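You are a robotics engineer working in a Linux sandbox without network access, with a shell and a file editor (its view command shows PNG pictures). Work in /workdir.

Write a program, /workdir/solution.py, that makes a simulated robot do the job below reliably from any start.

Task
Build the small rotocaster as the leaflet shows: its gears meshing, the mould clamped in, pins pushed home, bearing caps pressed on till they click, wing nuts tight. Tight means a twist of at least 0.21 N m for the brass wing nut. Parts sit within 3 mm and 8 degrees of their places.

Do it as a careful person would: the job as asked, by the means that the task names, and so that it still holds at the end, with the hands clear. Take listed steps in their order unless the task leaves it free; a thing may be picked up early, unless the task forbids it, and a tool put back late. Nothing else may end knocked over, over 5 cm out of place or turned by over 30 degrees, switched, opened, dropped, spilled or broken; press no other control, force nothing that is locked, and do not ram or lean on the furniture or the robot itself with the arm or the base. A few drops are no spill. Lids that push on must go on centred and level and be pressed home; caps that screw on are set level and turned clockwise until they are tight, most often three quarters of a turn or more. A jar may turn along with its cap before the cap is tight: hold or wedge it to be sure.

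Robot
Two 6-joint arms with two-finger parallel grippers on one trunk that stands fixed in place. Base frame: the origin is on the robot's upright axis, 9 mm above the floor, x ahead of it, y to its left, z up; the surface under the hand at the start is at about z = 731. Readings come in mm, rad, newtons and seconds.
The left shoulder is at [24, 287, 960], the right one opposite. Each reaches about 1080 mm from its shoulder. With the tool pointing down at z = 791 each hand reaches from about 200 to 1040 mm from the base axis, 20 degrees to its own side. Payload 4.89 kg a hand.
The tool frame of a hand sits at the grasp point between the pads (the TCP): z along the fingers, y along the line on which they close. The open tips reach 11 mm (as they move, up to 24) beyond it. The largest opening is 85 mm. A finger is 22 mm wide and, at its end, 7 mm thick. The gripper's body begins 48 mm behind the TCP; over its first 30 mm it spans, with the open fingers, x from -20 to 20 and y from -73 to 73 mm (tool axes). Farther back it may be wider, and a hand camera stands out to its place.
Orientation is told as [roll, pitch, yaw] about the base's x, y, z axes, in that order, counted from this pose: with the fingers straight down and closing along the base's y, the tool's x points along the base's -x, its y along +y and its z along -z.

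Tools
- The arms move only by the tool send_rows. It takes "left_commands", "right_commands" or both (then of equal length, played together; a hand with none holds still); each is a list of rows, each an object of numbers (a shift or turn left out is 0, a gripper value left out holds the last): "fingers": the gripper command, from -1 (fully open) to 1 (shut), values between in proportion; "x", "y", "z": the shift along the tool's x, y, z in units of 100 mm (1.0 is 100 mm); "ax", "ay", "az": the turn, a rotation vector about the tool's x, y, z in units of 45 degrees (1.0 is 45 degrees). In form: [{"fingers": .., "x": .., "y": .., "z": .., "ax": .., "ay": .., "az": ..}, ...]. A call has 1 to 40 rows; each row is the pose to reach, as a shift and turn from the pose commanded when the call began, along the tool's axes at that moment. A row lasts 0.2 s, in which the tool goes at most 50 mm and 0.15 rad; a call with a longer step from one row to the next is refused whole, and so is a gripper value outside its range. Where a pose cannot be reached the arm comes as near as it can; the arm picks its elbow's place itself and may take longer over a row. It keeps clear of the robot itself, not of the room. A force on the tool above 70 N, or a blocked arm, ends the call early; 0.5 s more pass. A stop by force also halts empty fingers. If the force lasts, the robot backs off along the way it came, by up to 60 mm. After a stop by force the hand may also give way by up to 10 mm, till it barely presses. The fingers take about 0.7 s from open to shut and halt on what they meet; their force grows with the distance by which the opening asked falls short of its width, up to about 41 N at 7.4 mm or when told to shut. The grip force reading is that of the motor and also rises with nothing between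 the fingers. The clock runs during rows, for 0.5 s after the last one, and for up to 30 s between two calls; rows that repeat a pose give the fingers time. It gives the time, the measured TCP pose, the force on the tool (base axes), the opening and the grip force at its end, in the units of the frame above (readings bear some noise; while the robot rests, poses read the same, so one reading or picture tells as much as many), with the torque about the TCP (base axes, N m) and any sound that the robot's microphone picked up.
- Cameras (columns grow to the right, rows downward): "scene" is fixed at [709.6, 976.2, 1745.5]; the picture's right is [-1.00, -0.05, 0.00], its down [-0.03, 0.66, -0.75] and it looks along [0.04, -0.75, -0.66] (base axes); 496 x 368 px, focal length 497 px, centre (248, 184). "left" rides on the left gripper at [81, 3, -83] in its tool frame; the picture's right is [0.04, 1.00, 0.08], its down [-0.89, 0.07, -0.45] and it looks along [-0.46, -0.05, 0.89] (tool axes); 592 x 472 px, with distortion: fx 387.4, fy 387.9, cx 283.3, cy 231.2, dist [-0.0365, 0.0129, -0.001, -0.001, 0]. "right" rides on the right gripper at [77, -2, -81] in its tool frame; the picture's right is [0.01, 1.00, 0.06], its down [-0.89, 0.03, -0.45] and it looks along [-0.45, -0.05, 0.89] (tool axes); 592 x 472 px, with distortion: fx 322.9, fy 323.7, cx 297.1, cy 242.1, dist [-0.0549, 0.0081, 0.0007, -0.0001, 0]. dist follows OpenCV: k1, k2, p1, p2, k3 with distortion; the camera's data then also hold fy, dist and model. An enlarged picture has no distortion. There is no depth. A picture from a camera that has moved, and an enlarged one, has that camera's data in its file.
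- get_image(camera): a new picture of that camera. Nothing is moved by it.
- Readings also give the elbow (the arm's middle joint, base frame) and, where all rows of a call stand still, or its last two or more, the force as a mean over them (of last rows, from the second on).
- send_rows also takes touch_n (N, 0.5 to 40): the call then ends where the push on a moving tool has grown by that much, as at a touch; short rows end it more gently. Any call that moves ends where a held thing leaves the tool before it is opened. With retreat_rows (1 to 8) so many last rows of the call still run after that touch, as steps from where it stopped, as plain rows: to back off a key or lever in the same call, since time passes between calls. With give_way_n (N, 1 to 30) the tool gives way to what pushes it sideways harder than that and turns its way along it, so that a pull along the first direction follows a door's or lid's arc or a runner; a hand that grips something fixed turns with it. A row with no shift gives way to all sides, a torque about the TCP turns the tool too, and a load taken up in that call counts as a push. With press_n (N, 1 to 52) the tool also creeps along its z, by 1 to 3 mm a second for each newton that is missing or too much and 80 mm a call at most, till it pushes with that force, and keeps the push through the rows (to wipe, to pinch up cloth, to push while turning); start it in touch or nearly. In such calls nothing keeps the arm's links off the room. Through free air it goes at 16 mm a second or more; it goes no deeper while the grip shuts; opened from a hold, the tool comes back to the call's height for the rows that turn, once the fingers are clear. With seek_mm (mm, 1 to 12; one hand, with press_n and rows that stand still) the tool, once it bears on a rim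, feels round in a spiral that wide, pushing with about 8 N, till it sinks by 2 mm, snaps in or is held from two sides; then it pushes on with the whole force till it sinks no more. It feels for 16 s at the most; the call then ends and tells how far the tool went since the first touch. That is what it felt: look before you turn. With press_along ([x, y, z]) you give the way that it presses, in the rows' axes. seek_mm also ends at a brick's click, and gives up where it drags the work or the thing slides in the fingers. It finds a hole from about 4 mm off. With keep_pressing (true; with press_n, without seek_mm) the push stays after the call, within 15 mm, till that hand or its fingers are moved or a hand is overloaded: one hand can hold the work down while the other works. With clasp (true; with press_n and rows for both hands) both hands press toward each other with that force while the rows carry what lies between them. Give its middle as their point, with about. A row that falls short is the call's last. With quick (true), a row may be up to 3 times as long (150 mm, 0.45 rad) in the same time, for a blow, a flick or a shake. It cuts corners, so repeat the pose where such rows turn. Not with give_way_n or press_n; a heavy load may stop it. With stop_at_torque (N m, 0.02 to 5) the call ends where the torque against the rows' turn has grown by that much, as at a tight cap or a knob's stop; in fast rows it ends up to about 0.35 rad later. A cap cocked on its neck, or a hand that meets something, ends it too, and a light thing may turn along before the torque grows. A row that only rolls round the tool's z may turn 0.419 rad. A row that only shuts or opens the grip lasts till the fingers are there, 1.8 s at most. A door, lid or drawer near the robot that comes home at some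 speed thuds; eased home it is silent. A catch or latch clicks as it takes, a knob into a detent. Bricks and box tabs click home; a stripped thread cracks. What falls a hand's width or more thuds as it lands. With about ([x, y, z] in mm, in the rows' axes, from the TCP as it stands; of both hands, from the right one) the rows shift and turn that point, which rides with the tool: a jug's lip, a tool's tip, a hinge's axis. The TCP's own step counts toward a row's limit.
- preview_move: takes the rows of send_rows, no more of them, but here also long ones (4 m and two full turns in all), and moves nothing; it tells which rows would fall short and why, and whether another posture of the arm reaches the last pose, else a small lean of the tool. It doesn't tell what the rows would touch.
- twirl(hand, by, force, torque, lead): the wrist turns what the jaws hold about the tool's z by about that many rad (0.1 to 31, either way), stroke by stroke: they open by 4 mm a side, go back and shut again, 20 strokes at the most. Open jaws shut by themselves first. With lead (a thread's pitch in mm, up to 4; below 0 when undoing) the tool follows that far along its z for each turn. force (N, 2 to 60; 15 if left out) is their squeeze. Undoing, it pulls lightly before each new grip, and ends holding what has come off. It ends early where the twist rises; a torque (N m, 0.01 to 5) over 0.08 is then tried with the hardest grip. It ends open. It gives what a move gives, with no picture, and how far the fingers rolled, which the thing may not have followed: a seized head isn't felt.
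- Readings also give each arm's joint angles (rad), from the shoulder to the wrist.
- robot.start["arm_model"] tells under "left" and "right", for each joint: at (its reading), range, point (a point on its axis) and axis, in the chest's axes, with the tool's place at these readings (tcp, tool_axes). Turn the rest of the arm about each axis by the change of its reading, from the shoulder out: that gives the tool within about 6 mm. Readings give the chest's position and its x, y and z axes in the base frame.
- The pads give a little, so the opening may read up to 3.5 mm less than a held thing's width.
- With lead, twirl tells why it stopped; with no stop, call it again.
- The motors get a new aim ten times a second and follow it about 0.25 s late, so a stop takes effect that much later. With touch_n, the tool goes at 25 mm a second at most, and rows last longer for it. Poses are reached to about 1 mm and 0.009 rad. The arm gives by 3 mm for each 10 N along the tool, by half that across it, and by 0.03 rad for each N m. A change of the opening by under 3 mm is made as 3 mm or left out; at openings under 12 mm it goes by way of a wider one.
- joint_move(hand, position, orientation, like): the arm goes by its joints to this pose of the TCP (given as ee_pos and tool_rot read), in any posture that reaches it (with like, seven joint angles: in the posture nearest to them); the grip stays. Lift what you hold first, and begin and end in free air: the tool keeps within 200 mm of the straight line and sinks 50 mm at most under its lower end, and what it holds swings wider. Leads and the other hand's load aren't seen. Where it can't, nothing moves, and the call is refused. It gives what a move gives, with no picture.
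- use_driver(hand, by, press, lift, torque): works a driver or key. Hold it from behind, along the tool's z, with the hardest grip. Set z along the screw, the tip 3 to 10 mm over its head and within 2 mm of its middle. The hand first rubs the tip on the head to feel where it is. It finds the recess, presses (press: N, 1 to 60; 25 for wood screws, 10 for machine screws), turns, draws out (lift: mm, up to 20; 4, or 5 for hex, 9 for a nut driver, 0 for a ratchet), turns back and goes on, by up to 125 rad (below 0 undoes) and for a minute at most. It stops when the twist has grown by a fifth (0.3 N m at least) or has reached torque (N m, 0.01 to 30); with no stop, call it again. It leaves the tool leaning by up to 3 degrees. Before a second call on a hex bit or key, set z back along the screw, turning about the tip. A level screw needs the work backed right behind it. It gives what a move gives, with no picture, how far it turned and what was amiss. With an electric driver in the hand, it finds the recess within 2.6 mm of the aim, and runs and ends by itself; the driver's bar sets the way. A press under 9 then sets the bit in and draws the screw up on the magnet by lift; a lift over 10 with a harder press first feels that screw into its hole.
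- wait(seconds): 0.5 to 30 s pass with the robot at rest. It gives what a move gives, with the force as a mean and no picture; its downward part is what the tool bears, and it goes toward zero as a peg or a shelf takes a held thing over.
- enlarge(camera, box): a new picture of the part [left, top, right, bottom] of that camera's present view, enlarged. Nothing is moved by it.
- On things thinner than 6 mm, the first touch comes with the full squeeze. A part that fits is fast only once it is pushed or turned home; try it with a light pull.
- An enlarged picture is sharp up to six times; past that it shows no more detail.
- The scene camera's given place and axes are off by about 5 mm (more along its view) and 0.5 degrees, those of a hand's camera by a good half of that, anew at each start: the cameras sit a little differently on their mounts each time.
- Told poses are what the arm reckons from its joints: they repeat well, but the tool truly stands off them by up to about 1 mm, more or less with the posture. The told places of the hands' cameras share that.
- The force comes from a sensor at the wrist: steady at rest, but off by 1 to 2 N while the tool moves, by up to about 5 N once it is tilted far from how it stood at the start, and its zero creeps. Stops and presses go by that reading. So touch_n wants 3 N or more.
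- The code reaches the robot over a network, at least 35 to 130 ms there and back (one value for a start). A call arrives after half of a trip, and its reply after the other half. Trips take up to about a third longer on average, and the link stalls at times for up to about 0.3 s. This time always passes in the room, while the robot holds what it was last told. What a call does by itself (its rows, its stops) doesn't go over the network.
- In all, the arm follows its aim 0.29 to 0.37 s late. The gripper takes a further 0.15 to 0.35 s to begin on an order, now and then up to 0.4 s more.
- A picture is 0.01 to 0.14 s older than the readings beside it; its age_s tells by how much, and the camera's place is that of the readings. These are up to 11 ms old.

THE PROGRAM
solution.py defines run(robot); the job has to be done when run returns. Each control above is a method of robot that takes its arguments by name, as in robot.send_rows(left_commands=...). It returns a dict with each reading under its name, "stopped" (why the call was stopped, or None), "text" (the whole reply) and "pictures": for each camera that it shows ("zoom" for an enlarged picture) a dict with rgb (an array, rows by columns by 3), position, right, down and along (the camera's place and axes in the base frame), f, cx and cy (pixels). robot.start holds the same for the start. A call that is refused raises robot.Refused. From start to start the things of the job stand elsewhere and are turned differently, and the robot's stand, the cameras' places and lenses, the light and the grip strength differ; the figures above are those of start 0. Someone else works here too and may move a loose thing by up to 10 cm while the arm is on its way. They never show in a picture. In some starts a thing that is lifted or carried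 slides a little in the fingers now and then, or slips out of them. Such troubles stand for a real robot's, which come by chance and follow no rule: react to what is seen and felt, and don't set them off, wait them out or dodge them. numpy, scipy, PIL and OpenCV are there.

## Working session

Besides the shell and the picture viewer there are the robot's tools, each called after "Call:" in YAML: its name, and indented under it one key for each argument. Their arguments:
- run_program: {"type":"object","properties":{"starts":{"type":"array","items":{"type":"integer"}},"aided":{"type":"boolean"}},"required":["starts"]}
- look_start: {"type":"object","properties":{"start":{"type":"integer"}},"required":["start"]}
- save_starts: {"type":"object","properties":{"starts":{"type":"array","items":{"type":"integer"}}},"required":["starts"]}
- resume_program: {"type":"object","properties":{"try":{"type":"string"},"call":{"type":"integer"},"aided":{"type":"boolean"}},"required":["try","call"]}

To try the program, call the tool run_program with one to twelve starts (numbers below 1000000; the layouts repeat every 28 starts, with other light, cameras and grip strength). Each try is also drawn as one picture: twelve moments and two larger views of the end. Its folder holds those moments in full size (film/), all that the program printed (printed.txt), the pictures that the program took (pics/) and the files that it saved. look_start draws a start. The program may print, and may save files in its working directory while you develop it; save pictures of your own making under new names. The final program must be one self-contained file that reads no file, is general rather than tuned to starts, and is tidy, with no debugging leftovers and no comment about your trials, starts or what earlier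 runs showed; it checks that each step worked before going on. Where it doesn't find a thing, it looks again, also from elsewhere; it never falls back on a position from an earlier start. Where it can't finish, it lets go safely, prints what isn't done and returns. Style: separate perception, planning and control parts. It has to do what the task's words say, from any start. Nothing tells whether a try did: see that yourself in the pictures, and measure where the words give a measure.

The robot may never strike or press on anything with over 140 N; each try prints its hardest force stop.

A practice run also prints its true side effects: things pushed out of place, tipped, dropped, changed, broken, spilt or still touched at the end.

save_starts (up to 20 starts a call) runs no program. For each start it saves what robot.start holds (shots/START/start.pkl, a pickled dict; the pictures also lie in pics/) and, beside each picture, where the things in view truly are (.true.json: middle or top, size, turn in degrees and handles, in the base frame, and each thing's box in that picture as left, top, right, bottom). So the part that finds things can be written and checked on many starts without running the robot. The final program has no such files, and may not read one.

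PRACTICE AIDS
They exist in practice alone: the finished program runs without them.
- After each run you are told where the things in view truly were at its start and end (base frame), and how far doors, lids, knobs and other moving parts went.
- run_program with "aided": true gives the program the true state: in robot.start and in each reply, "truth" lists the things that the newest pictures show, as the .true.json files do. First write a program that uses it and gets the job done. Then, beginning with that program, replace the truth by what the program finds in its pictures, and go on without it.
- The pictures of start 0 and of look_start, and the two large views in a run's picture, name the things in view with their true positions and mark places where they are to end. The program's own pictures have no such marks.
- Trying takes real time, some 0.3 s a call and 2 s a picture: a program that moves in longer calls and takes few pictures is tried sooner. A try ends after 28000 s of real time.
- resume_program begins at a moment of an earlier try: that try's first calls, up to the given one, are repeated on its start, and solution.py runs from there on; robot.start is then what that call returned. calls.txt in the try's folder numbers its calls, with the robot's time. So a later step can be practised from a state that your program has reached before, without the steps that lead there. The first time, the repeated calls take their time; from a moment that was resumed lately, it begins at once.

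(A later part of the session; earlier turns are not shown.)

```bash
cd /workdir; cat src/45_search.py src/46_strays.py
```

```text
# ======================================================================================================================
# Perception: colours, finding the parts and mapping the table
# ======================================================================================================================

# Each material's tints lie about a line in (red less green, green less blue): its ends, its width, and the least
# and most lightness against the table's.
TINTS = {
    "pine": ((0.04, 0.12), (0.14, 0.31), 0.085, -0.7, 9), "beech": ((0.2, 0.26), (0.36, 0.42), 0.125, -1, 9),
    "steel": ((0, -0.02), (0, 0.05), 0.08, -0.5, 9), "white": ((0, 0), (0.02, 0.05), 0.08, -0.3, 9),
    "black": ((-0.04, -0.17), (0, 0.02), 0.09, -9, 0.05), "brass": ((0.08, 0.42), (0.38, 0.9), 0.16, -9, 9),
    "orange": ((0.52, 0.47), (0.76, 1), 0.18, -9, 9), "yellow": ((0.14, 0.55), (0.28, 0.95), 0.14, -0.7, 9),
    "red": ((0.7, 0), (1.5, 0.03), 0.25, -9, 9), "blue": ((-0.27, -0.35), (-0.42, -0.75), 0.2, -9, 9),
}
LEVEL_DOUBT = (10, 10, 0.02, 1e-5, 1e-5, 0.3)


def tints(colours):
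    lightness = colours.mean(-1) + 3
    red, green, blue = np.moveaxis(colours, -1, 0) / lightness
    return np.stack([red - green, green - blue, np.log(lightness)], -1)


def learn_colours(camera, views):
    """Takes white from the lightest pixels and the table's colour from the greenish ones."""
    colours = np.concatenate([view.pyramid[2].reshape(-1, 3) for view in views if view.camera is camera])
    colours = colours[colours.max(1) < 250]
    white = np.median(colours[colours.min(1) >= np.percentile(colours.min(1), 97)], 0)
    camera.white = white / white.mean()
    seen = tints(colours / camera.white)
    greenness = seen[:, 1] - 3 * seen[:, 0]
    camera.table = np.median(seen[greenness > np.percentile(greenness, 60)], 0)


def likeness(colours, camera, material):
    """How well colours go with a material, from 0 to 1."""
    seen = tints(colours / camera.white)
    start, end, width, darkest, lightest = TINTS.get(material, (0.7 * camera.table[:2], 1.3 * camera.table[:2], 0.07, -9, 9))
    offset, line = seen[..., :2] - np.float32(start), np.float32(end) - np.float32(start)
    offset -= np.clip(offset @ line / (line @ line), 0, 1)[..., None] * line
    lightness = seen[..., 2] - camera.table[2]
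    misfit = dot(offset, offset) / width ** 2 + ((lightness - np.clip(lightness, darkest, lightest)) / 0.25) ** 2
    return 1 / (1 + misfit ** 2)


def likeness_image(view, material):
    if material not in view.likenesses:
        view.likenesses[material] = np.uint8(255 * likeness(view.pyramid[0], view.camera, material))
    return view.likenesses[material].astype(np.float32) / 255


def face_likenesses(part, views, parts, only=None):
    """For each material of the part that is in view, how well its faces show it, and a weight."""
    points, normals, materials = part.shape.faces
    points, normals = apply(part.pose, points + 0.3 * normals), normals @ part.pose[:3, :3].T
    values = {material: [] for material in set(materials)}
    for view in views:
        seen = (dot(normals, unit(view.eye - points)) > 0.3) & ((materials == only) | (only is None))
        seen[seen] = view.sees(points[seen], {part, *parts})
        colours = sample(view.pyramid[0], view.project(points[seen]))
        for material in set(materials[seen]):
            values[material].extend(likeness(colours[materials[seen] == material], view.camera, material))
    return np.array([(np.mean(group), np.sqrt(len(group))) for group in values.values() if group]).reshape(-1, 2).T


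def colour_match(part, views, parts):
    likenesses, weights = face_likenesses(part, views, parts)
    return likenesses @ weights / (weights.sum() + 1e-9)


def colour_evidence(part, views, parts, only=None):
    likenesses, weights = face_likenesses(part, views, parts, only)
    return (likenesses - 0.35) @ weights


def open_pixels(view, parts):
    """A mask of the pixels that show neither the robot nor one of the parts."""
    mask = np.ones(view.rgb.shape[:2], np.float32)
    corners = Boxes.join([view.screens] + [part.boxes for part in parts]).corners
    ahead = apply(inverse(view.frame), corners)[..., 2] > 15
    for pixels, keep in zip(view.project(corners), ahead):
        if keep.sum() > 3:
            cv2.fillConvexPoly(mask, cv2.convexHull(np.int32(pixels[keep].round())), 0)
    return cv2.erode(mask, np.ones((5, 5)))


@dataclass
class Grid:
    """Square cells over a level area; rows run along x and columns along y."""
    low: np.ndarray
    high: np.ndarray
    cell: float

    @property
    def size(self):
        return tuple(int(n) for n in (self.high - self.low) / self.cell)

    def position(self, index):
        return self.low + self.cell * np.asarray(index, float)

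    def index(self, points):
        return np.int32(np.round((points[..., :2] - self.low) / self.cell))

    def warp(self, view, image, height):
        """The image as it falls on the grid at a height."""
        optics = np.array([[view.focal, 0, view.middle[0]], [0, view.focal, view.middle[1]], [0, 0, 1]])
        plane = np.array([[0, self.cell, self.low[0]], [self.cell, 0, self.low[1]], [0, 0, height], [0, 0, 1]])
        mapping = optics @ inverse(view.frame)[:3] @ plane
        warped = cv2.warpPerspective(image, mapping, self.size[::-1], flags=cv2.INTER_LINEAR | cv2.WARP_INVERSE_MAP)
        rows, columns = np.ogrid[:self.size[0], :self.size[1]]
        return warped * (mapping[2, 0] * columns + mapping[2, 1] * rows + mapping[2, 2] > 0)


def laid_down(part, rotation, position):
    """The part turned as given, with its middle over a position and its lowest point at that height."""
    frame = pose(position - rotation @ part.shape.centre, rotation)
    return part.at(shifted(frame, (position[2] + part.at(frame).boxes.reach(-Z)) * Z))


def stencil(part, cell):
    """The height of the part's broadest top, and a kernel that favours its cut there and an empty rim around it."""
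    points, normals, materials = part.shape.faces
    tops = (normals @ part.pose[2, :3] > 0.9) & (materials == part.shape.material)
    height = np.median(apply(part.pose, points[tops if tops.mean() > 0.03 else slice(None)])[:, 2]) - 1.5
    rim = int(np.clip(part.shape.radius / 5, 6, 14) / cell) + 1
    steps = np.arange(-int(part.shape.radius / cell) - rim, int(part.shape.radius / cell) + rim + 1) * cell
    plane = np.stack(np.meshgrid(steps, steps, [height], indexing="ij"), -1).reshape(-1, 3)
    inside = np.float32(part.shape.contains(apply(inverse(part.pose), plane), part.shape.material))
    inside = inside.reshape(len(steps), -1)
    around = cv2.dilate(inside, cv2.getStructuringElement(cv2.MORPH_ELLIPSE, (2 * rim + 1,) * 2)) - inside
    return height, inside / inside.sum() - 0.8 * around / around.sum()


def agreed(grid, height, masks, image_of):
    """For each cell at a height, how well all views that see it agree on a likeness."""
    count = sum(grid.warp(view, mask, height) for view, mask in masks.items())
    total = sum(grid.warp(view, mask * np.log1p(np.clip(8 * image_of(view) - 0.7, 0, 5)), height)
                for view, mask in masks.items())
    return np.expm1((total + 0.08) / (count + 0.1)) / 5


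def likely_places(blank, floor, area, masks):
    """Yields the best places for a part that stands upright, by where its foot and top may be."""
    grid = Grid(*area, max(1.5, 0.75 * blank.kind.spacing))
    height, kernel = stencil(laid_down(blank, np.eye(3), floor * Z), grid.cell)
    shown = agreed(grid, height, masks, lambda view: likeness_image(view, blank.shape.material))
    if height > floor + 30:
        shown = np.minimum(shown, agreed(grid, floor + 3, masks, lambda view: 1 - likeness_image(view, "table")))
    best, best_yaw = np.zeros((2, *grid.size), np.float32)
    for yaw in np.arange(0, 360, 4 if blank.shape.radius > 55 else 10):
        spin = cv2.getRotationMatrix2D((len(kernel) // 2,) * 2, float(yaw), 1)
        scores = cv2.filter2D(shown, -1, cv2.warpAffine(kernel, spin, kernel.shape), borderType=cv2.BORDER_CONSTANT)
        best_yaw[scores > best] = yaw * DEG
        best = np.maximum(best, scores)
    for _ in range(3 + 3 * blank.kind.count):
        peak = np.unravel_index(best.argmax(), best.shape)
        if best[peak] > 0.2:
            yield laid_down(blank, turn(best_yaw[peak] * Z), np.r_[grid.position(peak), floor])
        cv2.circle(best, (int(peak[1]), int(peak[0])), int(max(15, blank.shape.radius / 3) / grid.cell), 0, -1)


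def quarter_turns(part):
    """The part turned about the upright line through the middle of its main material."""
    points, _, materials = part.shape.faces
    middle = apply(part.pose, points[materials == part.shape.material].mean(0))
    return [part.at(nudged(part.pose, np.r_[0, 0, 0, k * np.pi / 2 * Z], middle)) for k in range(4)]


def facing(views, part, most=8):
    """The nearest of the views that show the part."""
    showing = [view for view in views if view.sees(np.r_[part.corners, part.centre[None]], []).mean() > 0.3]
    return sorted(showing, key=lambda view: norm(view.eye - part.centre) / view.focal)[:most]


def plug_checked(part, views, known):
    """The mould with its plug at the end that shows one; any other part as it is."""
    ways = [part] + [part.at(part.pose @ pose(rotation=HALF_TURN))] * (part.name == "mould")
    return max(ways, key=lambda way: len(ways) > 1 and colour_evidence(way, views, known, only="black"))


def fitted(part, views, known, scale_doubt=1e-9):
    """A copy of the part, fitted to the views on the level, with the quality of that fit: (quality, part)."""
    part = part.at(part.pose)
    guess = Guess([part], LEVEL_DOUBT)
    fit([guess], views, known, np.geomspace(np.clip(part.shape.radius / 14, 4, 14), 1.2, 6), scale_doubt=scale_doubt)
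    part = plug_checked(part, views, known)
    return guess.agreement * colour_match(part, views, known), part


def best_fit(part, views, known, scale_doubt=1e-9):
    """Fits the part from its best quarter turn and, while that leaves doubt, from places round about."""
    views = facing(views, part)
    part = max(quarter_turns(part), key=lambda turned: colour_evidence(turned, views, known))
    quality, part = fitted(part, views, known, scale_doubt)
    last = 0.03
    while last + 0.05 < quality < 0.6:
        last = quality
        steps = [np.r_[side * 9 * axis, 0, 0, 0] for axis in part.pose[:3, :3].T if abs(axis[2]) < 0.5 for side in SIDES]
        steps += [np.r_[0, 0, 0, side * 0.25 * Z] for side in (-1, 0, 1)]
        quality, part = max((fitted(part.at(nudged(part.pose, step, part.centre)), views, known, scale_doubt)
                             for step in steps), key=lambda entry: entry[0])
    return quality, part


def guesses_in_hand(part, tool):
    """Yields guesses, with how far to look for their edges, for a part that may have slid between the fingers."""
    slides = sorted(itertools.product((0, -9, 9), (0, 9, -6, 18), (0, -0.25, 0.25, -0.5, 0.5)),
                    key=lambda slide: norm(np.multiply(slide, (1, 0.7, 30))))
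    small = [(0, 0, 0), *(side * row for row in np.diag([2.5, 2.5, 0.06]) for side in SIDES)]
    for count, (across, along, angle) in enumerate(small + slides):
        step = np.r_[tool[:3, :3] @ (across, 0, along), angle * tool[:3, 1]]
        guess = Guess([part.at(nudged(part.pose, step, apply(tool, 15 * Z)))], (6, 1, 6, 0.02, 0.2, 0.02), tool[:3, :3])
        yield guess, 2 if count < len(small) else np.clip(part.shape.radius / 6, 3, 10)


def guesses_in_seat(part, seat, host):
    """Yields guesses, with how far to look for their edges, for a part that has been left in its seat."""
    doubt = (0.3, 0.3, 3, 0.005, 0.005, 0.3) if seat.name == "wing nut" else (2, 2, 2, 0.1, 0.1, 0.1)
    homes = sorted(seat.poses(part, host), key=lambda home: norm(difference(home, part.pose)[3:]))
    for short, home in itertools.product(np.arange(0, seat.depth + 2, 3), homes[:6 if seat.name == "wing nut" else 1]):
        for span in (2, 4, 7):
            yield Guess([part.at(shifted(home, -short * seat.direction(host)))], doubt), span


def best_guess(guesses, views, known, floor):
    """Fits guesses for one part in turn till one is good enough, and gives the best one's pose."""
    best = (-1, None)
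    for count, (guess, span) in enumerate(guesses):
        fit([guess], views, known, np.geomspace(span, 0.8, 9), floor)
        quality = guess.agreement * (0.5 + 0.5 * colour_match(guess.parts[0], views, known))
        best = max(best, (quality, guess.parts[0].pose), key=lambda entry: entry[0])
        if count > 6 and best[0] > 0.8 - count / 150:
            break
    return best[1]


def find_standing(blank, count, floor, table, views, known, scale_doubt=1e-9):
    """What may be so many parts like the blank that stand upright on the table, as (quality, part), best first."""
    masks = {view: open_pixels(view, known) for view in views}
    places = likely_places(blank, floor, (table.grid.low, table.grid.high), masks)
    found = []
    for part in [part for part in places if table.holds(part.centre)][:8]:
        sure = [other for quality, other in found if quality > 0.6]
        if len(sure) < count and all(part.boxes.gap(other.boxes) > 0 for other in sure):
            found.append(best_fit(part, views, known + sure, scale_doubt))
    return sorted(found, key=lambda entry: -entry[0])


class TableMap:
    """Where the table is bare, and boxes around whatever else stands on it besides the parts."""

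    def __init__(self, area, floor, views, parts):
        self.grid = Grid(*area, 5.0)
        bare = np.max([self.grid.warp(view, likeness_image(view, "table"), floor) for view in views], 0) > 0.5
        seen = np.max([self.grid.warp(view, open_pixels(view, parts), floor) for view in views], 0) > 0.5
        _, labels, stats, _ = cv2.connectedComponentsWithStats(
            cv2.morphologyEx(np.uint8(bare), cv2.MORPH_OPEN, np.ones((5, 5))))
        outline = cv2.convexHull(cv2.findNonZero(np.uint8(labels == 1 + stats[1:, cv2.CC_STAT_AREA].argmax())))
        self.top = cv2.fillConvexPoly(np.zeros(bare.shape, np.uint8), outline, 1)
        strange = cv2.morphologyEx(np.uint8(self.top & seen & ~bare & ~self.covered(parts, 30)), cv2.MORPH_OPEN,
                                   np.ones((5, 5)))
        self.room = cv2.distanceTransform(self.top & ~strange, cv2.DIST_L2, 3) * self.grid.cell
        self.strangers = list(self._boxes_around(strange, floor))

    def covered(self, parts, margin):
        mask = np.zeros(self.grid.size, np.uint8)
        for part in parts:
            cv2.fillConvexPoly(mask, cv2.convexHull(self.grid.index(part.corners)[:, ::-1].copy()), 1)
        return cv2.distanceTransform(1 - mask, cv2.DIST_L2, 3) <= margin / self.grid.cell

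    def _boxes_around(self, mask, floor, strip=8):
        for column in range(0, mask.shape[1], strip):
            for left, top, width, height, _ in cv2.connectedComponentsWithStats(mask[:, column:column + strip])[2][1:]:
                low = self.grid.position((top - 0.5, column + left - 0.5))
                high = low + self.grid.cell * np.array([height, width])
                yield box((low[0], high[0]), (low[1], high[1]), (floor, floor + min(320, 1.5 * (high[0] - low[0]))))

    def _cells(self, points):
        return tuple(np.moveaxis(np.clip(self.grid.index(points), 0, np.subtract(self.grid.size, 1)), -1, 0))

    def holds(self, point):
        return bool(self.top[self._cells(point)])

    def spread_places(self):
        """Places that, looked at in turn, show all of the table that is within reach."""
        places = [np.array([x, y]) for x in (700.0, 950.0) for y in range(-750, 751, 250)]
        return sorted(filter(self.holds, places), key=lambda place: abs(place[1]))

    def room_at(self, points):
        """The least distance of the points from the table's edge and from strange things."""
        return self.room[self._cells(points)].min(-1)
# ======================================================================================================================
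# Perception: finding a part that has fallen, however it lies
# ======================================================================================================================

DIRECTIONS = 8
MATERIALS = list(TINTS)
CUBE_TURNS = Rotation.create_group("O").as_matrix()


class Clues:
    """What a view shows that the known things don't explain: patches of colour, and edges of each direction."""

    def __init__(self, view, world):
        self.view = view
        self.depth, labels = self._render(world)
        self.colours = np.float32([self._news(labels, material) for material in MATERIALS])
        self.distances = self._edge_distances(world)
        self.usual_distances = np.array([cv2.blur(image, (31, 31)) for image in self.distances])

    def _render(self, world):
        """For each pixel, the depth and the number of the thing that is known to be there."""
        view, groups = self.view, [self.view.screens, *(part.boxes for part in world.parts)]
        boxes, numbers = Boxes.join(groups), np.repeat(2 + np.arange(len(groups)), [len(g.radii) for g in groups])
        pixels = np.stack(np.meshgrid(*(np.arange(1, count, 3) for count in view.size)), -1)
        hits = []
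        for rays in np.array_split(view.rays(pixels.reshape(-1, 2)), 60):
            near, far, _, _ = boxes.crossings(view.eye, view.eye + rays, 1.5)
            near = np.where((near < far) & (near > 0), near, np.inf)
            ground = view.eye + rays * (world.floor - view.eye[2]) / np.minimum(rays[:, 2:], -0.01)
            labels = np.where(near.min(1) < np.inf, numbers[near.argmin(1)], world.table.room_at(ground[:, None]) > 0)
            hits.append(np.c_[near.min(1), labels])
        hits = np.float32(np.concatenate(hits)).reshape(pixels.shape)
        depth, labels = cv2.split(cv2.resize(hits, view.size.tolist(), interpolation=cv2.INTER_NEAREST_EXACT))
        return np.pad(depth[1:-1, 1:-1], 1), labels.astype(int)

    def _news(self, labels, material):
        """How much each pixel speaks for a new thing of the material; little where a known thing looks alike."""
        image = likeness_image(self.view, material)
        usual = np.bincount(labels.ravel(), image.ravel() > 0.4) / (np.bincount(labels.ravel()) + 1)
        return np.minimum(2.5 * image - 0.8, np.maximum(1 - 1.5 * usual, 0.15)[labels])

    def _edge_distances(self, world):
        """For each direction and pixel, how far the nearest unexplained edge is."""
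        view = self.view
        edges = cv2.Canny(np.uint8(view.pyramid[0]), 18, 40, L2gradient=True)
        for part in world.parts:
            points, tangents = visible_edges(view, part, world.parts, world.floor - 10)
            ends = np.stack([points + side * 0.6 * part.shape.spacing * tangents for side in SIDES], 1)
            cv2.polylines(edges, list(np.int32(view.project(apply(part.pose, ends)).round())), False, 0, 3)
        across, down = (cv2.Sobel(view.pyramid[0], -1, *order) for order in ((1, 0), (0, 1)))
        doubled = np.arctan2(-2 * dot(across, down), dot(down, down) - dot(across, across))
        others = [(edges == 0) | (np.cos(doubled - 2 * np.pi * k / DIRECTIONS) < 0.75) for k in range(DIRECTIONS)]
        return np.array([cv2.distanceTransform(np.uint8(mask), cv2.DIST_L2, 3).clip(0, 99) for mask in others])

    def _cells(self, local):
        """The rows and columns of points (3, ...) in the camera's axes, and whether they are in open view."""
        pixels = local[:2] * (self.view.focal / np.maximum(local[2], 1))
        column, row = (np.clip(pixels[k] + float(self.view.middle[k] + 0.5), 0, int(self.view.size[k]) - 1).astype(int)
                       for k in range(2))
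        return row, column, (local[2] > 50) & (local[2] < self.depth[row, column] + 4)

    def promise(self, points, material):
        """How well points could lie on a new thing of the material."""
        row, column, seen = self._cells(apply(inverse(self.view.frame), points).T)
        colour = self.colours[MATERIALS.index(material)].clip(0) * (1 + 3 * (self.distances.min(0) < 3))
        return np.where(seen, colour[row, column], 0.05)

    def support(self, frames, faces, edges, slack):
        """How much the view speaks for a shape at each of many poses, with its edges off by some mm at the most."""
        frames = np.float32(inverse(self.view.frame) @ frames)
        rows, sight = frames[:, :3].transpose(1, 0, 2), -unit(dot(frames[:, :3, :3].mT, frames[:, None, :3, 3]))

        points, normals, materials = faces
        row, column, seen = self._cells(rows[..., :3] @ points.T + rows[..., 3:])
        by_colour = np.mean(seen * np.maximum(sight @ normals.T, 0) * self.colours[materials, row, column], 1)

        points, first, second = np.split(edges, 3, axis=1)
        local, along = rows[..., :3] @ points.T + rows[..., 3:], rows[..., :3] @ cross(first, second).T
        row, column, seen = self._cells(local)
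        seen &= np.maximum(sight @ first.T, sight @ second.T) > 0
        angles = np.arctan2(*(along[k] * local[2] - along[2] * local[k] for k in (1, 0)))
        cell = np.rint(angles * (DIRECTIONS / np.pi)).astype(int) % DIRECTIONS, row, column
        reach = np.minimum(float(slack * self.view.focal) / np.maximum(local[2], 1), self.usual_distances[cell]) + 1.5
        return 4 * by_colour + 2 * np.mean(seen * np.maximum(0.75 - self.distances[cell] / reach, -0.25), 1)


def random_poses(shape, clues, area, floor, count=60000):
    """Poses at which the shape touches promising spots; half of them are level in one way or another."""
    spots = np.c_[DICE.uniform(*area, (10 ** 6, 2)), floor + 230 * DICE.random(10 ** 6) ** 1.5]
    promise = np.prod([clue.promise(spots, shape.material) for clue in clues], 0) + 1e-12
    frames = np.tile(np.eye(4), (count, 1, 1))
    frames[:, :3, :3] = Rotation.random(count, DICE).as_matrix()
    frames[::2, :3, :3] = turns(DICE.uniform(0, np.pi, (count // 2, 1)) * Z) @ DICE.choice(CUBE_TURNS, count // 2)
    touches = DICE.choice(shape.faces[0][shape.faces[2] == shape.material], (count, 1))
    frames[:, :3, 3] = DICE.choice(spots, count, p=promise / promise.sum()) - dot(frames[:, :3, :3], touches)
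    return frames


def likely_poses(shape, clues, area, floor):
    """Poses of any attitude that the clues speak for, the best first: drawn at random, then bettered step by step."""
    points, normals, materials = shape.faces
    numbers, middle = np.array([MATERIALS.index(material) for material in materials]), points.mean(0)

    def support(frames, samples, slack):
        frames[:, 2, 3] = np.maximum(frames[:, 2, 3], floor - (frames[:, 2, :3] @ shape.edges[::5, :3].T).min(1))
        face, edge = (np.linspace(0, len(rows) - 1, samples).astype(int) for rows in (points, shape.edges))
        faces, edges = (np.float32(points[face]), np.float32(normals[face]), numbers[face]), shape.edges[edge, :9]
        return np.concatenate([sum(clue.support(some, faces, np.float32(edges), slack) for clue in clues)
                               for some in np.array_split(frames, len(frames) // 1000 + 1)])

    def varied(frames, rotations, shifts):
        changes = np.tile(np.eye(4), (*rotations.shape[:-2], 1, 1))
        changes[..., :3, :3], changes[..., :3, 3] = rotations, middle - rotations @ middle + shifts
        return frames[:, None] @ changes

    def bettered(frames):
        scores = support(frames, 32, shape.radius / 6)
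        for count, spread in zip(np.geomspace(400, 24, 14).astype(int), np.geomspace(0.25, 0.025, 14)):
            steps = DICE.normal(0, spread, (count, 30, 6)) * np.linspace(0, 1, 30)[:, None]
            trials = varied(frames[np.argsort(-scores)[:count]], turns(steps[..., 3:]), shape.radius * steps[..., :3] / 2)
            scores = support(trials.reshape(-1, 4, 4), 80, shape.radius * spread / 1.5).reshape(count, -1)
            frames, scores = trials[np.arange(count), scores.argmax(1)], scores.max(1)
        return frames[np.argsort(-scores)]

    first = bettered(random_poses(shape, clues, area, floor))
    return np.r_[bettered(varied(first, CUBE_TURNS, 0).reshape(-1, 4, 4)), first]


def fitted_freely(part, views, known, floor):
    """A copy of the part, fitted to the views in all six ways: (quality of the fit, edges in view, part)."""
    part = part.at(part.pose)
    guess = Guess([part], (8, 8, 8, 0.2, 0.2, 0.2))
    fit([guess], views, known, np.geomspace(np.clip(part.shape.radius / 12, 3, 10), 1.2, 9), floor)
    part = plug_checked(part, views, known)
    return guess.agreement * colour_match(part, views, known), guess.sought / len(part.shape.edges), part


def best_free_fit(part, frames, views, known, floor):
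    """The best fit from among the poses, and from all quarter turns of the best: (quality, edges in view, part)."""
    middle = part.shape.faces[0].mean(0)
    for _ in range(2):
        best = max((fitted_freely(part.at(frame), views, known, floor) for frame in frames),
                   key=lambda entry: entry[0] * entry[1] ** 0.25)
        frames = [best[2].pose @ pose(middle - rotation @ middle, rotation) for rotation in CUBE_TURNS]
    return best
```

```bash
cd /workdir; cat src/48_world.py src/50_planning.py
```

```text
# ======================================================================================================================
# Perception: what is known of the table and the parts on it
# ======================================================================================================================

WORK_AREA = (np.array([430.0, -1000]), np.array([1350.0, 1000]))
LEAST_QUALITY = 0.35


class World:
    """The table and the parts.

    The machine is the base and the parts that have been built into their seats. The site is where it is to stand.
    """

    def __init__(self, cameras, views):
        heights = []
        for camera in cameras:
            learn_colours(camera, views)
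            specks, colours = calibrate(camera, views)
            heights.extend(specks[likeness(colours, camera, "table") > 0.5, 2])
        self.floor = np.percentile(heights, 22)
        self.table = TableMap(WORK_AREA, self.floor, views, [])
        bases = [entry for scale in (0.95, 1.03) for entry in find_standing(
            Part("base", scale, np.eye(4)), 1, self.floor, self.table, views, [], scale_doubt=0.02)]
        quality, base = max(bases, key=lambda entry: entry[0], default=(0, None))
        if quality < LEAST_QUALITY / 2:
            raise Setback("the base wasn't seen")
        base.pose = max(base.same_poses(base.pose), key=lambda frame: frame[1, 0])
        self.base, self.site, self.parts, self.built, self.last_places = base, base.pose, [base], {}, []
        self.add_standing(views)
        guesses = [Guess([part], (5, 5, 3, 1e-5, 1e-5, 0.1)) for part in self.parts]
        fit(guesses, views, self.parts, (3, 2, 2, 1.5, 1.2, 1), scale_doubt=0.01,
            cameras={camera: (2, 2, 2, 0.004, 0.004, 0.004) for camera in cameras})
        self.floor = np.median([-part.boxes.reach(-Z) for part in self.parts])
        self.add_standing(views)
        self.table = TableMap(WORK_AREA, self.floor, views, self.parts)

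    @property
    def scale(self):
        return self.base.scale

    @property
    def machine(self):
        return [self.base, *self.built.values()]

    def loose(self, name=None):
        return [part for part in self.parts if part not in self.machine and name in (None, part.name)]

    def besides(self, *parts):
        return [part for part in self.parts if part not in parts]

    def missing(self):
        """The names of the parts whose places aren't known, once for each."""
        names = [part.name for part in self.parts]
        return [name for name, kind in KIT.items() for _ in range(kind.count - names.count(name))]

    def host(self, seat):
        """The part of the machine that bears the seat; of two alike, the one that was built on in the same turn."""
        hosts = [self.built.get(other) for other in SEATS if other.name == seat.host] or [self.base]
        return hosts[[other for other in SEATS if other.name == seat.name].index(seat) % len(hosts)]

    def obstacles(self, without=(), with_table=True):
        level = self.floor if with_table else self.floor - 100
        return Boxes.join([Boxes.of([box((300, 1500), 2400, (level - 100, level)), *self.table.strangers])]
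                          + [part.boxes for part in self.besides(*without)])

    def has_room_for(self, part):
        """Whether the part is over the table and doesn't reach into a known one."""
        points = apply(part.pose, part.shape.faces[0] - 1.5 * part.shape.faces[1])
        inside = [other.shape.contains(apply(inverse(other.pose), points)) for other in self.parts]
        return self.table.holds(part.centre) and np.any([*inside, points[:, 2] < self.floor - 2], 0).mean() < 0.08

    def forget(self, part):
        self.parts.remove(part)
        self.built = {seat: other for seat, other in self.built.items() if other is not part}
        self.last_places.insert(0, (part.name, part.centre))

    def add_standing(self, views):
        """Adds those of the missing parts that stand upright on the table."""
        for name in dict.fromkeys(self.missing()):
            blank, count = Part(name, self.scale, np.eye(4)), self.missing().count(name)
            for quality, part in find_standing(blank, count, self.floor, self.table, views, self.parts):
                if quality > LEAST_QUALITY and self.has_room_for(part) and name in self.missing():
                    self.parts.append(part)

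    def spot(self, name, views, place):
        """What looks most like a missing part round a place, in any attitude, or None."""
        blank, area = Part(name, self.scale, np.eye(4)), (place[:2] - 260, place[:2] + 260)
        frames = likely_poses(blank.shape, [Clues(view, self) for view in views], area, self.floor)
        frames = [frame for frame in frames if self.table.holds(blank.at(frame).centre)] or frames
        quality, shown, part = best_free_fit(blank, frames, views, self.parts, self.floor)
        trace("spot", name, quality, shown, part.centre, views, [part])
        return part if quality > 0.8 * LEAST_QUALITY else None

    def add_stray(self, part, views):
        """Adds a spotted part if close views bear it out."""
        quality, shown, part = best_free_fit(part, [part.pose], views, self.parts, self.floor)
        trace("stray", part.name, quality, shown, part.centre - self.floor * Z, part.pose[2, :3], self.has_room_for(part), views, [part])
        if quality > 1.2 * LEAST_QUALITY and self.has_room_for(part):
            self.parts.append(part)

    def locate_machine(self, views):
        """Fits the machine as a whole, trying ever farther from where it was."""
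        steps = sorted(itertools.product(*[range(-100, 101, 25)] * 2, *[[0]] * 3, (0, -0.2, 0.2)),
                       key=lambda step: norm(np.multiply(step, (1, 1, 0, 0, 0, 300))))
        best = None
        for count, step in enumerate(steps[:120]):
            guess = Guess([part.at(nudged(part.pose, np.array(step), self.base.centre)) for part in self.machine],
                          LEVEL_DOUBT)
            fit([guess], views, self.loose() + guess.parts, (16, 11, 7, 4, 2.5, 1.5), self.floor)
            best = guess if not best or guess.matched > 1.1 * best.matched else best
            if best.agreement > 0.55 - count / 500 or best.sought < 150:
                break
        trace("machine", count, best.agreement, best.sought, difference(best.parts[0].pose, self.base.pose))
        if best.agreement > LEAST_QUALITY and best.sought >= 150:
            for part, seen in zip(self.machine, best.parts):
                part.pose = seen.pose

    def review(self, views):
        """Checks the known parts that the views show well: follows those that have moved, forgets those gone."""
        self.locate_machine(views)
        for part in self.besides(self.base):
            quality, shown, seen = fitted_freely(part, views, self.besides(part), self.floor)
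            moved = norm(seen.corners - part.corners).mean()
            trace("review", part.name, quality, shown, moved)
            if shown > 0.5 and quality < 0.6 * LEAST_QUALITY:
                self.forget(part)
            elif shown > 0.8 and quality > 1.5 * LEAST_QUALITY and moved > 3:
                part.pose = seen.pose
        self.built = {seat: part for seat, part in self.built.items()
                      if not self.host(seat) or seat.holds(part, self.host(seat), 1.3)}

    def confirm(self, part, view):
        """Fits a part that hasn't been tipped to a close view, and forgets it if that doesn't show it."""
        if part is self.base:
            return self.locate_machine([view])
        quality, seen = fitted(part, [view], self.besides(part))
        trace("confirm", part.name, quality, [view], [seen])
        if quality < LEAST_QUALITY:
            self.forget(part)
            raise Setback(f"the {part.name} isn't where it was")
        part.pose = seen.pose

    def measure(self, part, guesses, own, other):
        """Fits the machine and a part at it to both hands' views, and tells whether both were seen well.

        The arms differ a little on where things are, so the other hand's camera may shift for this once.
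        """
        views, other.camera = [own, other], replace(other.camera)
        cameras = {other.camera: (1, 1, 1, 0.002, 0.002, 0.002)}
        before = {known: known.pose for known in self.parts}
        machine = Guess(self.machine, (3, 3, 1, 0.003, 0.003, 0.02))
        fit([machine], views, self.parts, (8, 6, 4, 3, 2, 1.5), self.floor, cameras)
        part.pose = best_guess(guesses, views, self.besides(part), self.floor)
        guesses = [Guess([part], (1, 1, 1, 0.02, 0.02, 0.02))]
        guesses += [Guess([known], (0.5, 0.5, 0.5, 0.005, 0.005, 0.005)) for known in self.machine]
        fit(guesses, views, self.parts, (1.5, 1.5, 1.2, 1, 0.8, 0.6), self.floor, cameras)
        trace("measure", round(100 * machine.agreement), *[f"{g.parts[0].name[0]}{g.agreement * 100:.0f}" for g in guesses if g.sought > 20 or g is guesses[0]], views, [part, *self.machine])
        if guesses[0].agreement > 0.45 and machine.agreement > 0.35:
            return True
        for known, frame in before.items():
            known.pose = frame
        return False
# ======================================================================================================================
# Planning: ways for the arms, and places to look from
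# ======================================================================================================================

ROW_SHIFT, ROW_TURN = 45.0, 0.135
MARGIN = 18.0


def glide(model, start, goal):
    """Poses, one to a row, along which the tool's place, its pointing and the last joint all change evenly."""
    ends = np.array([np.r_[tool[:3, 3], tool[:3, 2], model.roll(tool)] for tool in (start, goal)])
    count = int(norm(goal[:3, 3] - start[:3, 3]) / ROW_SHIFT) + 1
    while True:
        poses = [model.tool(state[:3], unit(state[3:6]), state[6]) for state in np.linspace(*ends, count + 1)]
        widest = max(norm(difference(a, b)[3:]) for a, b in itertools.pairwise(poses))
        if widest < ROW_TURN or count > 150:
            return poses[1:]
        count = int(count * widest / ROW_TURN) + 1


def within_reach(model, tool):
    """The pose, drawn in toward the arm's root as far as it takes to reach it."""
    pointing, roll, inward = tool[:3, 2], model.roll(tool), unit((model.root - tool[:3, 3]) * (1, 1, 0))
    for _ in range(20):
        if model.slack(tool) < 8:
            tool = model.tool(tool[:3, 3] + 12 * inward, pointing, roll)
    return tool


def backed_off(tool, distance):
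    return tool @ pose(-distance * Z)


def strain(model, tools):
    """How awkward poses are for an arm: by their lean, the stretch and the roll; endless where out of reach."""
    lean = np.arccos(np.clip(-tools[..., 2, 2], -1, 1))
    return (lean / 0.7) ** 2 + np.maximum(0, 50 - model.slack(tools)) / 45 + (model.roll(tools) / 4.5) ** 2 + np.where(
        model.slack(tools) < 0, np.inf, 0)


class Surroundings:
    """What one arm has to keep clear of."""

    def __init__(self, world, arm):
        other = arm.other.body()
        self.arm, self.table = arm, world.table
        self.boxes = Boxes.join([world.obstacles([arm.held]), replace(other, radii=other.radii + 20)])

    def gap(self, tool, width=None):
        """The room about the arm and its load at a pose; below zero also where the pose is out of bounds."""
        arm = self.arm
        loads = [arm.held.at(tool @ arm.hold)] if arm.held else []
        if arm.model.slack(tool) < -2 or tool[0, 3] < 330 or not all(self.table.holds(load.centre) for load in loads):
            return -np.inf
        return Boxes.join([arm.body(tool, width), *(load.boxes for load in loads)]).gap(self.boxes, MARGIN)

    def way_out(self, width):
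        """Poses that lead the arm from where it stands to where it is free, with as little ado as will do."""
        start = self.arm.aim
        ways = [distance * unit(way) for distance in (0, 25, 50, 90)
                for way in (Z, -start[:3, 2], Z - X, Z + X, Z + Y, Z - Y)]
        way = next((way for way in ways if self.gap(shifted(start, way), width) > 0), ways[0])
        return [shifted(start, share * way) for share in np.linspace(0, 1, int(norm(way) / 10) + 1)]

    def route(self, goal, width=None, roundabout=True):
        """Poses, one to a row, that lead the arm to the goal and ease it in there, or None."""
        model, (*way_out, start) = self.arm.model, self.way_out(width)
        ends = [(tool[:3, 3], self.gap(tool, width)) for tool in (start, goal)]
        if ends[1][1] < 0.5:
            return None

        def is_clear(tool):
            needed = [max(gap, 0) - 1 + 0.12 * max(0, norm(tool[:3, 3] - end) - 40) for end, gap in ends]
            return self.gap(tool, width) >= min(MARGIN, *needed)

        for stops in itertools.islice(self._detours(start, goal), 80 if roundabout else 9):
            poses = [tool for a, b in itertools.pairwise([start, *stops, goal]) for tool in glide(model, a, b)]
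            if all(map(is_clear, poses)) and all(is_clear(between(a, b, share)) for share in (1 / 3, 2 / 3)
                                                 for a, b in itertools.pairwise([start, *poses])):
                poses = [*way_out, start, *poses]
                return poses[1:-1] + [between(poses[-2], goal, share) for share in (0.55, 0.85, 1)]
        return None

    def _detours(self, start, goal):
        """Yields lists of poses to go by: none, then ever higher ones, then ones drawn at random."""
        model, level = self.arm.model, max(start[2, 3], goal[2, 3])
        yield []
        for rise, back in itertools.product((0, 50, 110, 180, 260), (0, 70)):
            outs = [backed_off(tool, back) for tool in (start, goal)]
            ups = [within_reach(model, shifted(tool, max(0, level + rise - tool[2, 3]) * Z)) for tool in outs]
            yield [outs[0], *ups, outs[1]] if back else ups
        while True:
            rise = DICE.uniform(30, 250)
            yield [within_reach(model, shifted(tool, np.r_[DICE.normal(0, spread, 2), level + rise - tool[2, 3]]))
                   for tool, spread in ((start, 15), (start, 100), (goal, 100), (goal, 15))]


def parking_pose(arm, floor):
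    return tool_down((470, 560 * arm.model.side, floor + 330))


def edge_information(part, eye, focus, screens):
    """What the part's edges near a point tell an eye about its shift and turn there, as a 6 x 6 matrix."""
    points, tangents, outward = part.shape.outline(apply(inverse(part.pose), eye))
    points, tangents = apply(part.pose, points + outward), tangents @ part.pose[:3, :3].T
    seen = np.nonzero(norm(points - focus) < norm(points - focus).min() + 65)[0]
    step = len(seen) // 100 + 1
    seen = seen[::step]
    for screen in screens:
        seen = seen[~screen.blocks(eye, points[seen])]
    normals = unit(cross(points[seen] - eye, tangents[seen]))
    slopes = np.c_[normals, cross(points[seen] - focus, normals) / min(part.shape.radius, 60)]
    return step * slopes.T @ slopes


def measuring_worth(world, arm, parts, focus):
    """A measure of how much an eye adds to the arm's own view of the parts about a point."""
    screens = [arm.body(), *world.parts]
    known = [edge_information(part, arm.eye, focus, screens) / 4 + np.eye(6) for part in parts]
    return lambda eye: np.log(norm(cross(unit(eye - focus), unit(arm.eye - focus))) + 0.01) - sum(
        np.log(np.trace(np.linalg.inv(edge_information(part, eye, focus, screens) + information)))
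        for part, information in zip(parts, known))


def searching_worth(world, focus, spread, eyes):
    """A measure of how much an eye adds to the earlier ones' views of the surroundings of a point."""
    spots = focus + spread * np.array([(x, y, 0) for x in np.linspace(-1, 1, 7) for y in np.linspace(-1, 1, 7)])

    def shown(eye):
        return ~np.any([part.blocks(eye, spots) for part in world.parts], 0)

    weights = 1 / (1 + np.sum([shown(eye) for eye in eyes], 0))
    return lambda eye: np.log(np.sum(weights * shown(eye)) * unit(eye - focus)[2] ** 0.5 + 0.1) + 1.5 * np.log(
        min([norm(cross(unit(eye - focus), unit(other - focus))) for other in eyes] + [0.7]) + 0.01)


def viewing_poses(world, arm, focus, distance, worth):
    """Yields poses from which the arm's camera faces a point, those first that are worth most and soon reached."""
    bearings = [(a * DEG, e * DEG) for a in range(0, 360, 20) for e in (15, 30, 48, 70)]
    outward = np.array([(np.cos(a) * np.cos(e), np.sin(a) * np.cos(e), np.sin(e)) for a, e in bearings])
    spins = np.array([turn(k * np.pi / 6 * Z) @ turn(0.25 * Y) for k in range(12)])
    tools = np.tile(np.eye(4), (len(outward), 2, len(spins), 1, 1))
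    tools[..., :3, :3] = frame_along(-outward)[:, None, None] @ spins
    distances = np.array([distance, distance + 110])[:, None]
    tools[..., :3, 3] = focus + distances[..., None] * outward[:, None, None] - tools[..., :3, :3] @ arm.mount[:3, 3]
    turning = norm(tools[..., :3, 2] - arm.aim[:3, 2]) + np.abs(arm.model.roll(tools) - arm.model.roll(arm.aim))
    effort = (np.maximum(norm(tools[..., :3, 3] - arm.aim[:3, 3]) / ROW_SHIFT, turning / ROW_TURN) / 60
              + (distances - distance) / 400 + np.where(arm.model.slack(tools) < 10, np.inf, 0) + arm.dislike(tools) / 3)
    for k in np.nonzero(np.isfinite(effort).any((1, 2)))[0]:
        effort[k] -= worth(focus + distance * outward[k])
    surroundings = Surroundings(world, arm)
    for k in np.argsort(effort, axis=None)[:np.isfinite(effort).sum()]:
        if surroundings.gap(tools.reshape(-1, 4, 4)[k]) >= MARGIN:
            yield tools.reshape(-1, 4, 4)[k]
```

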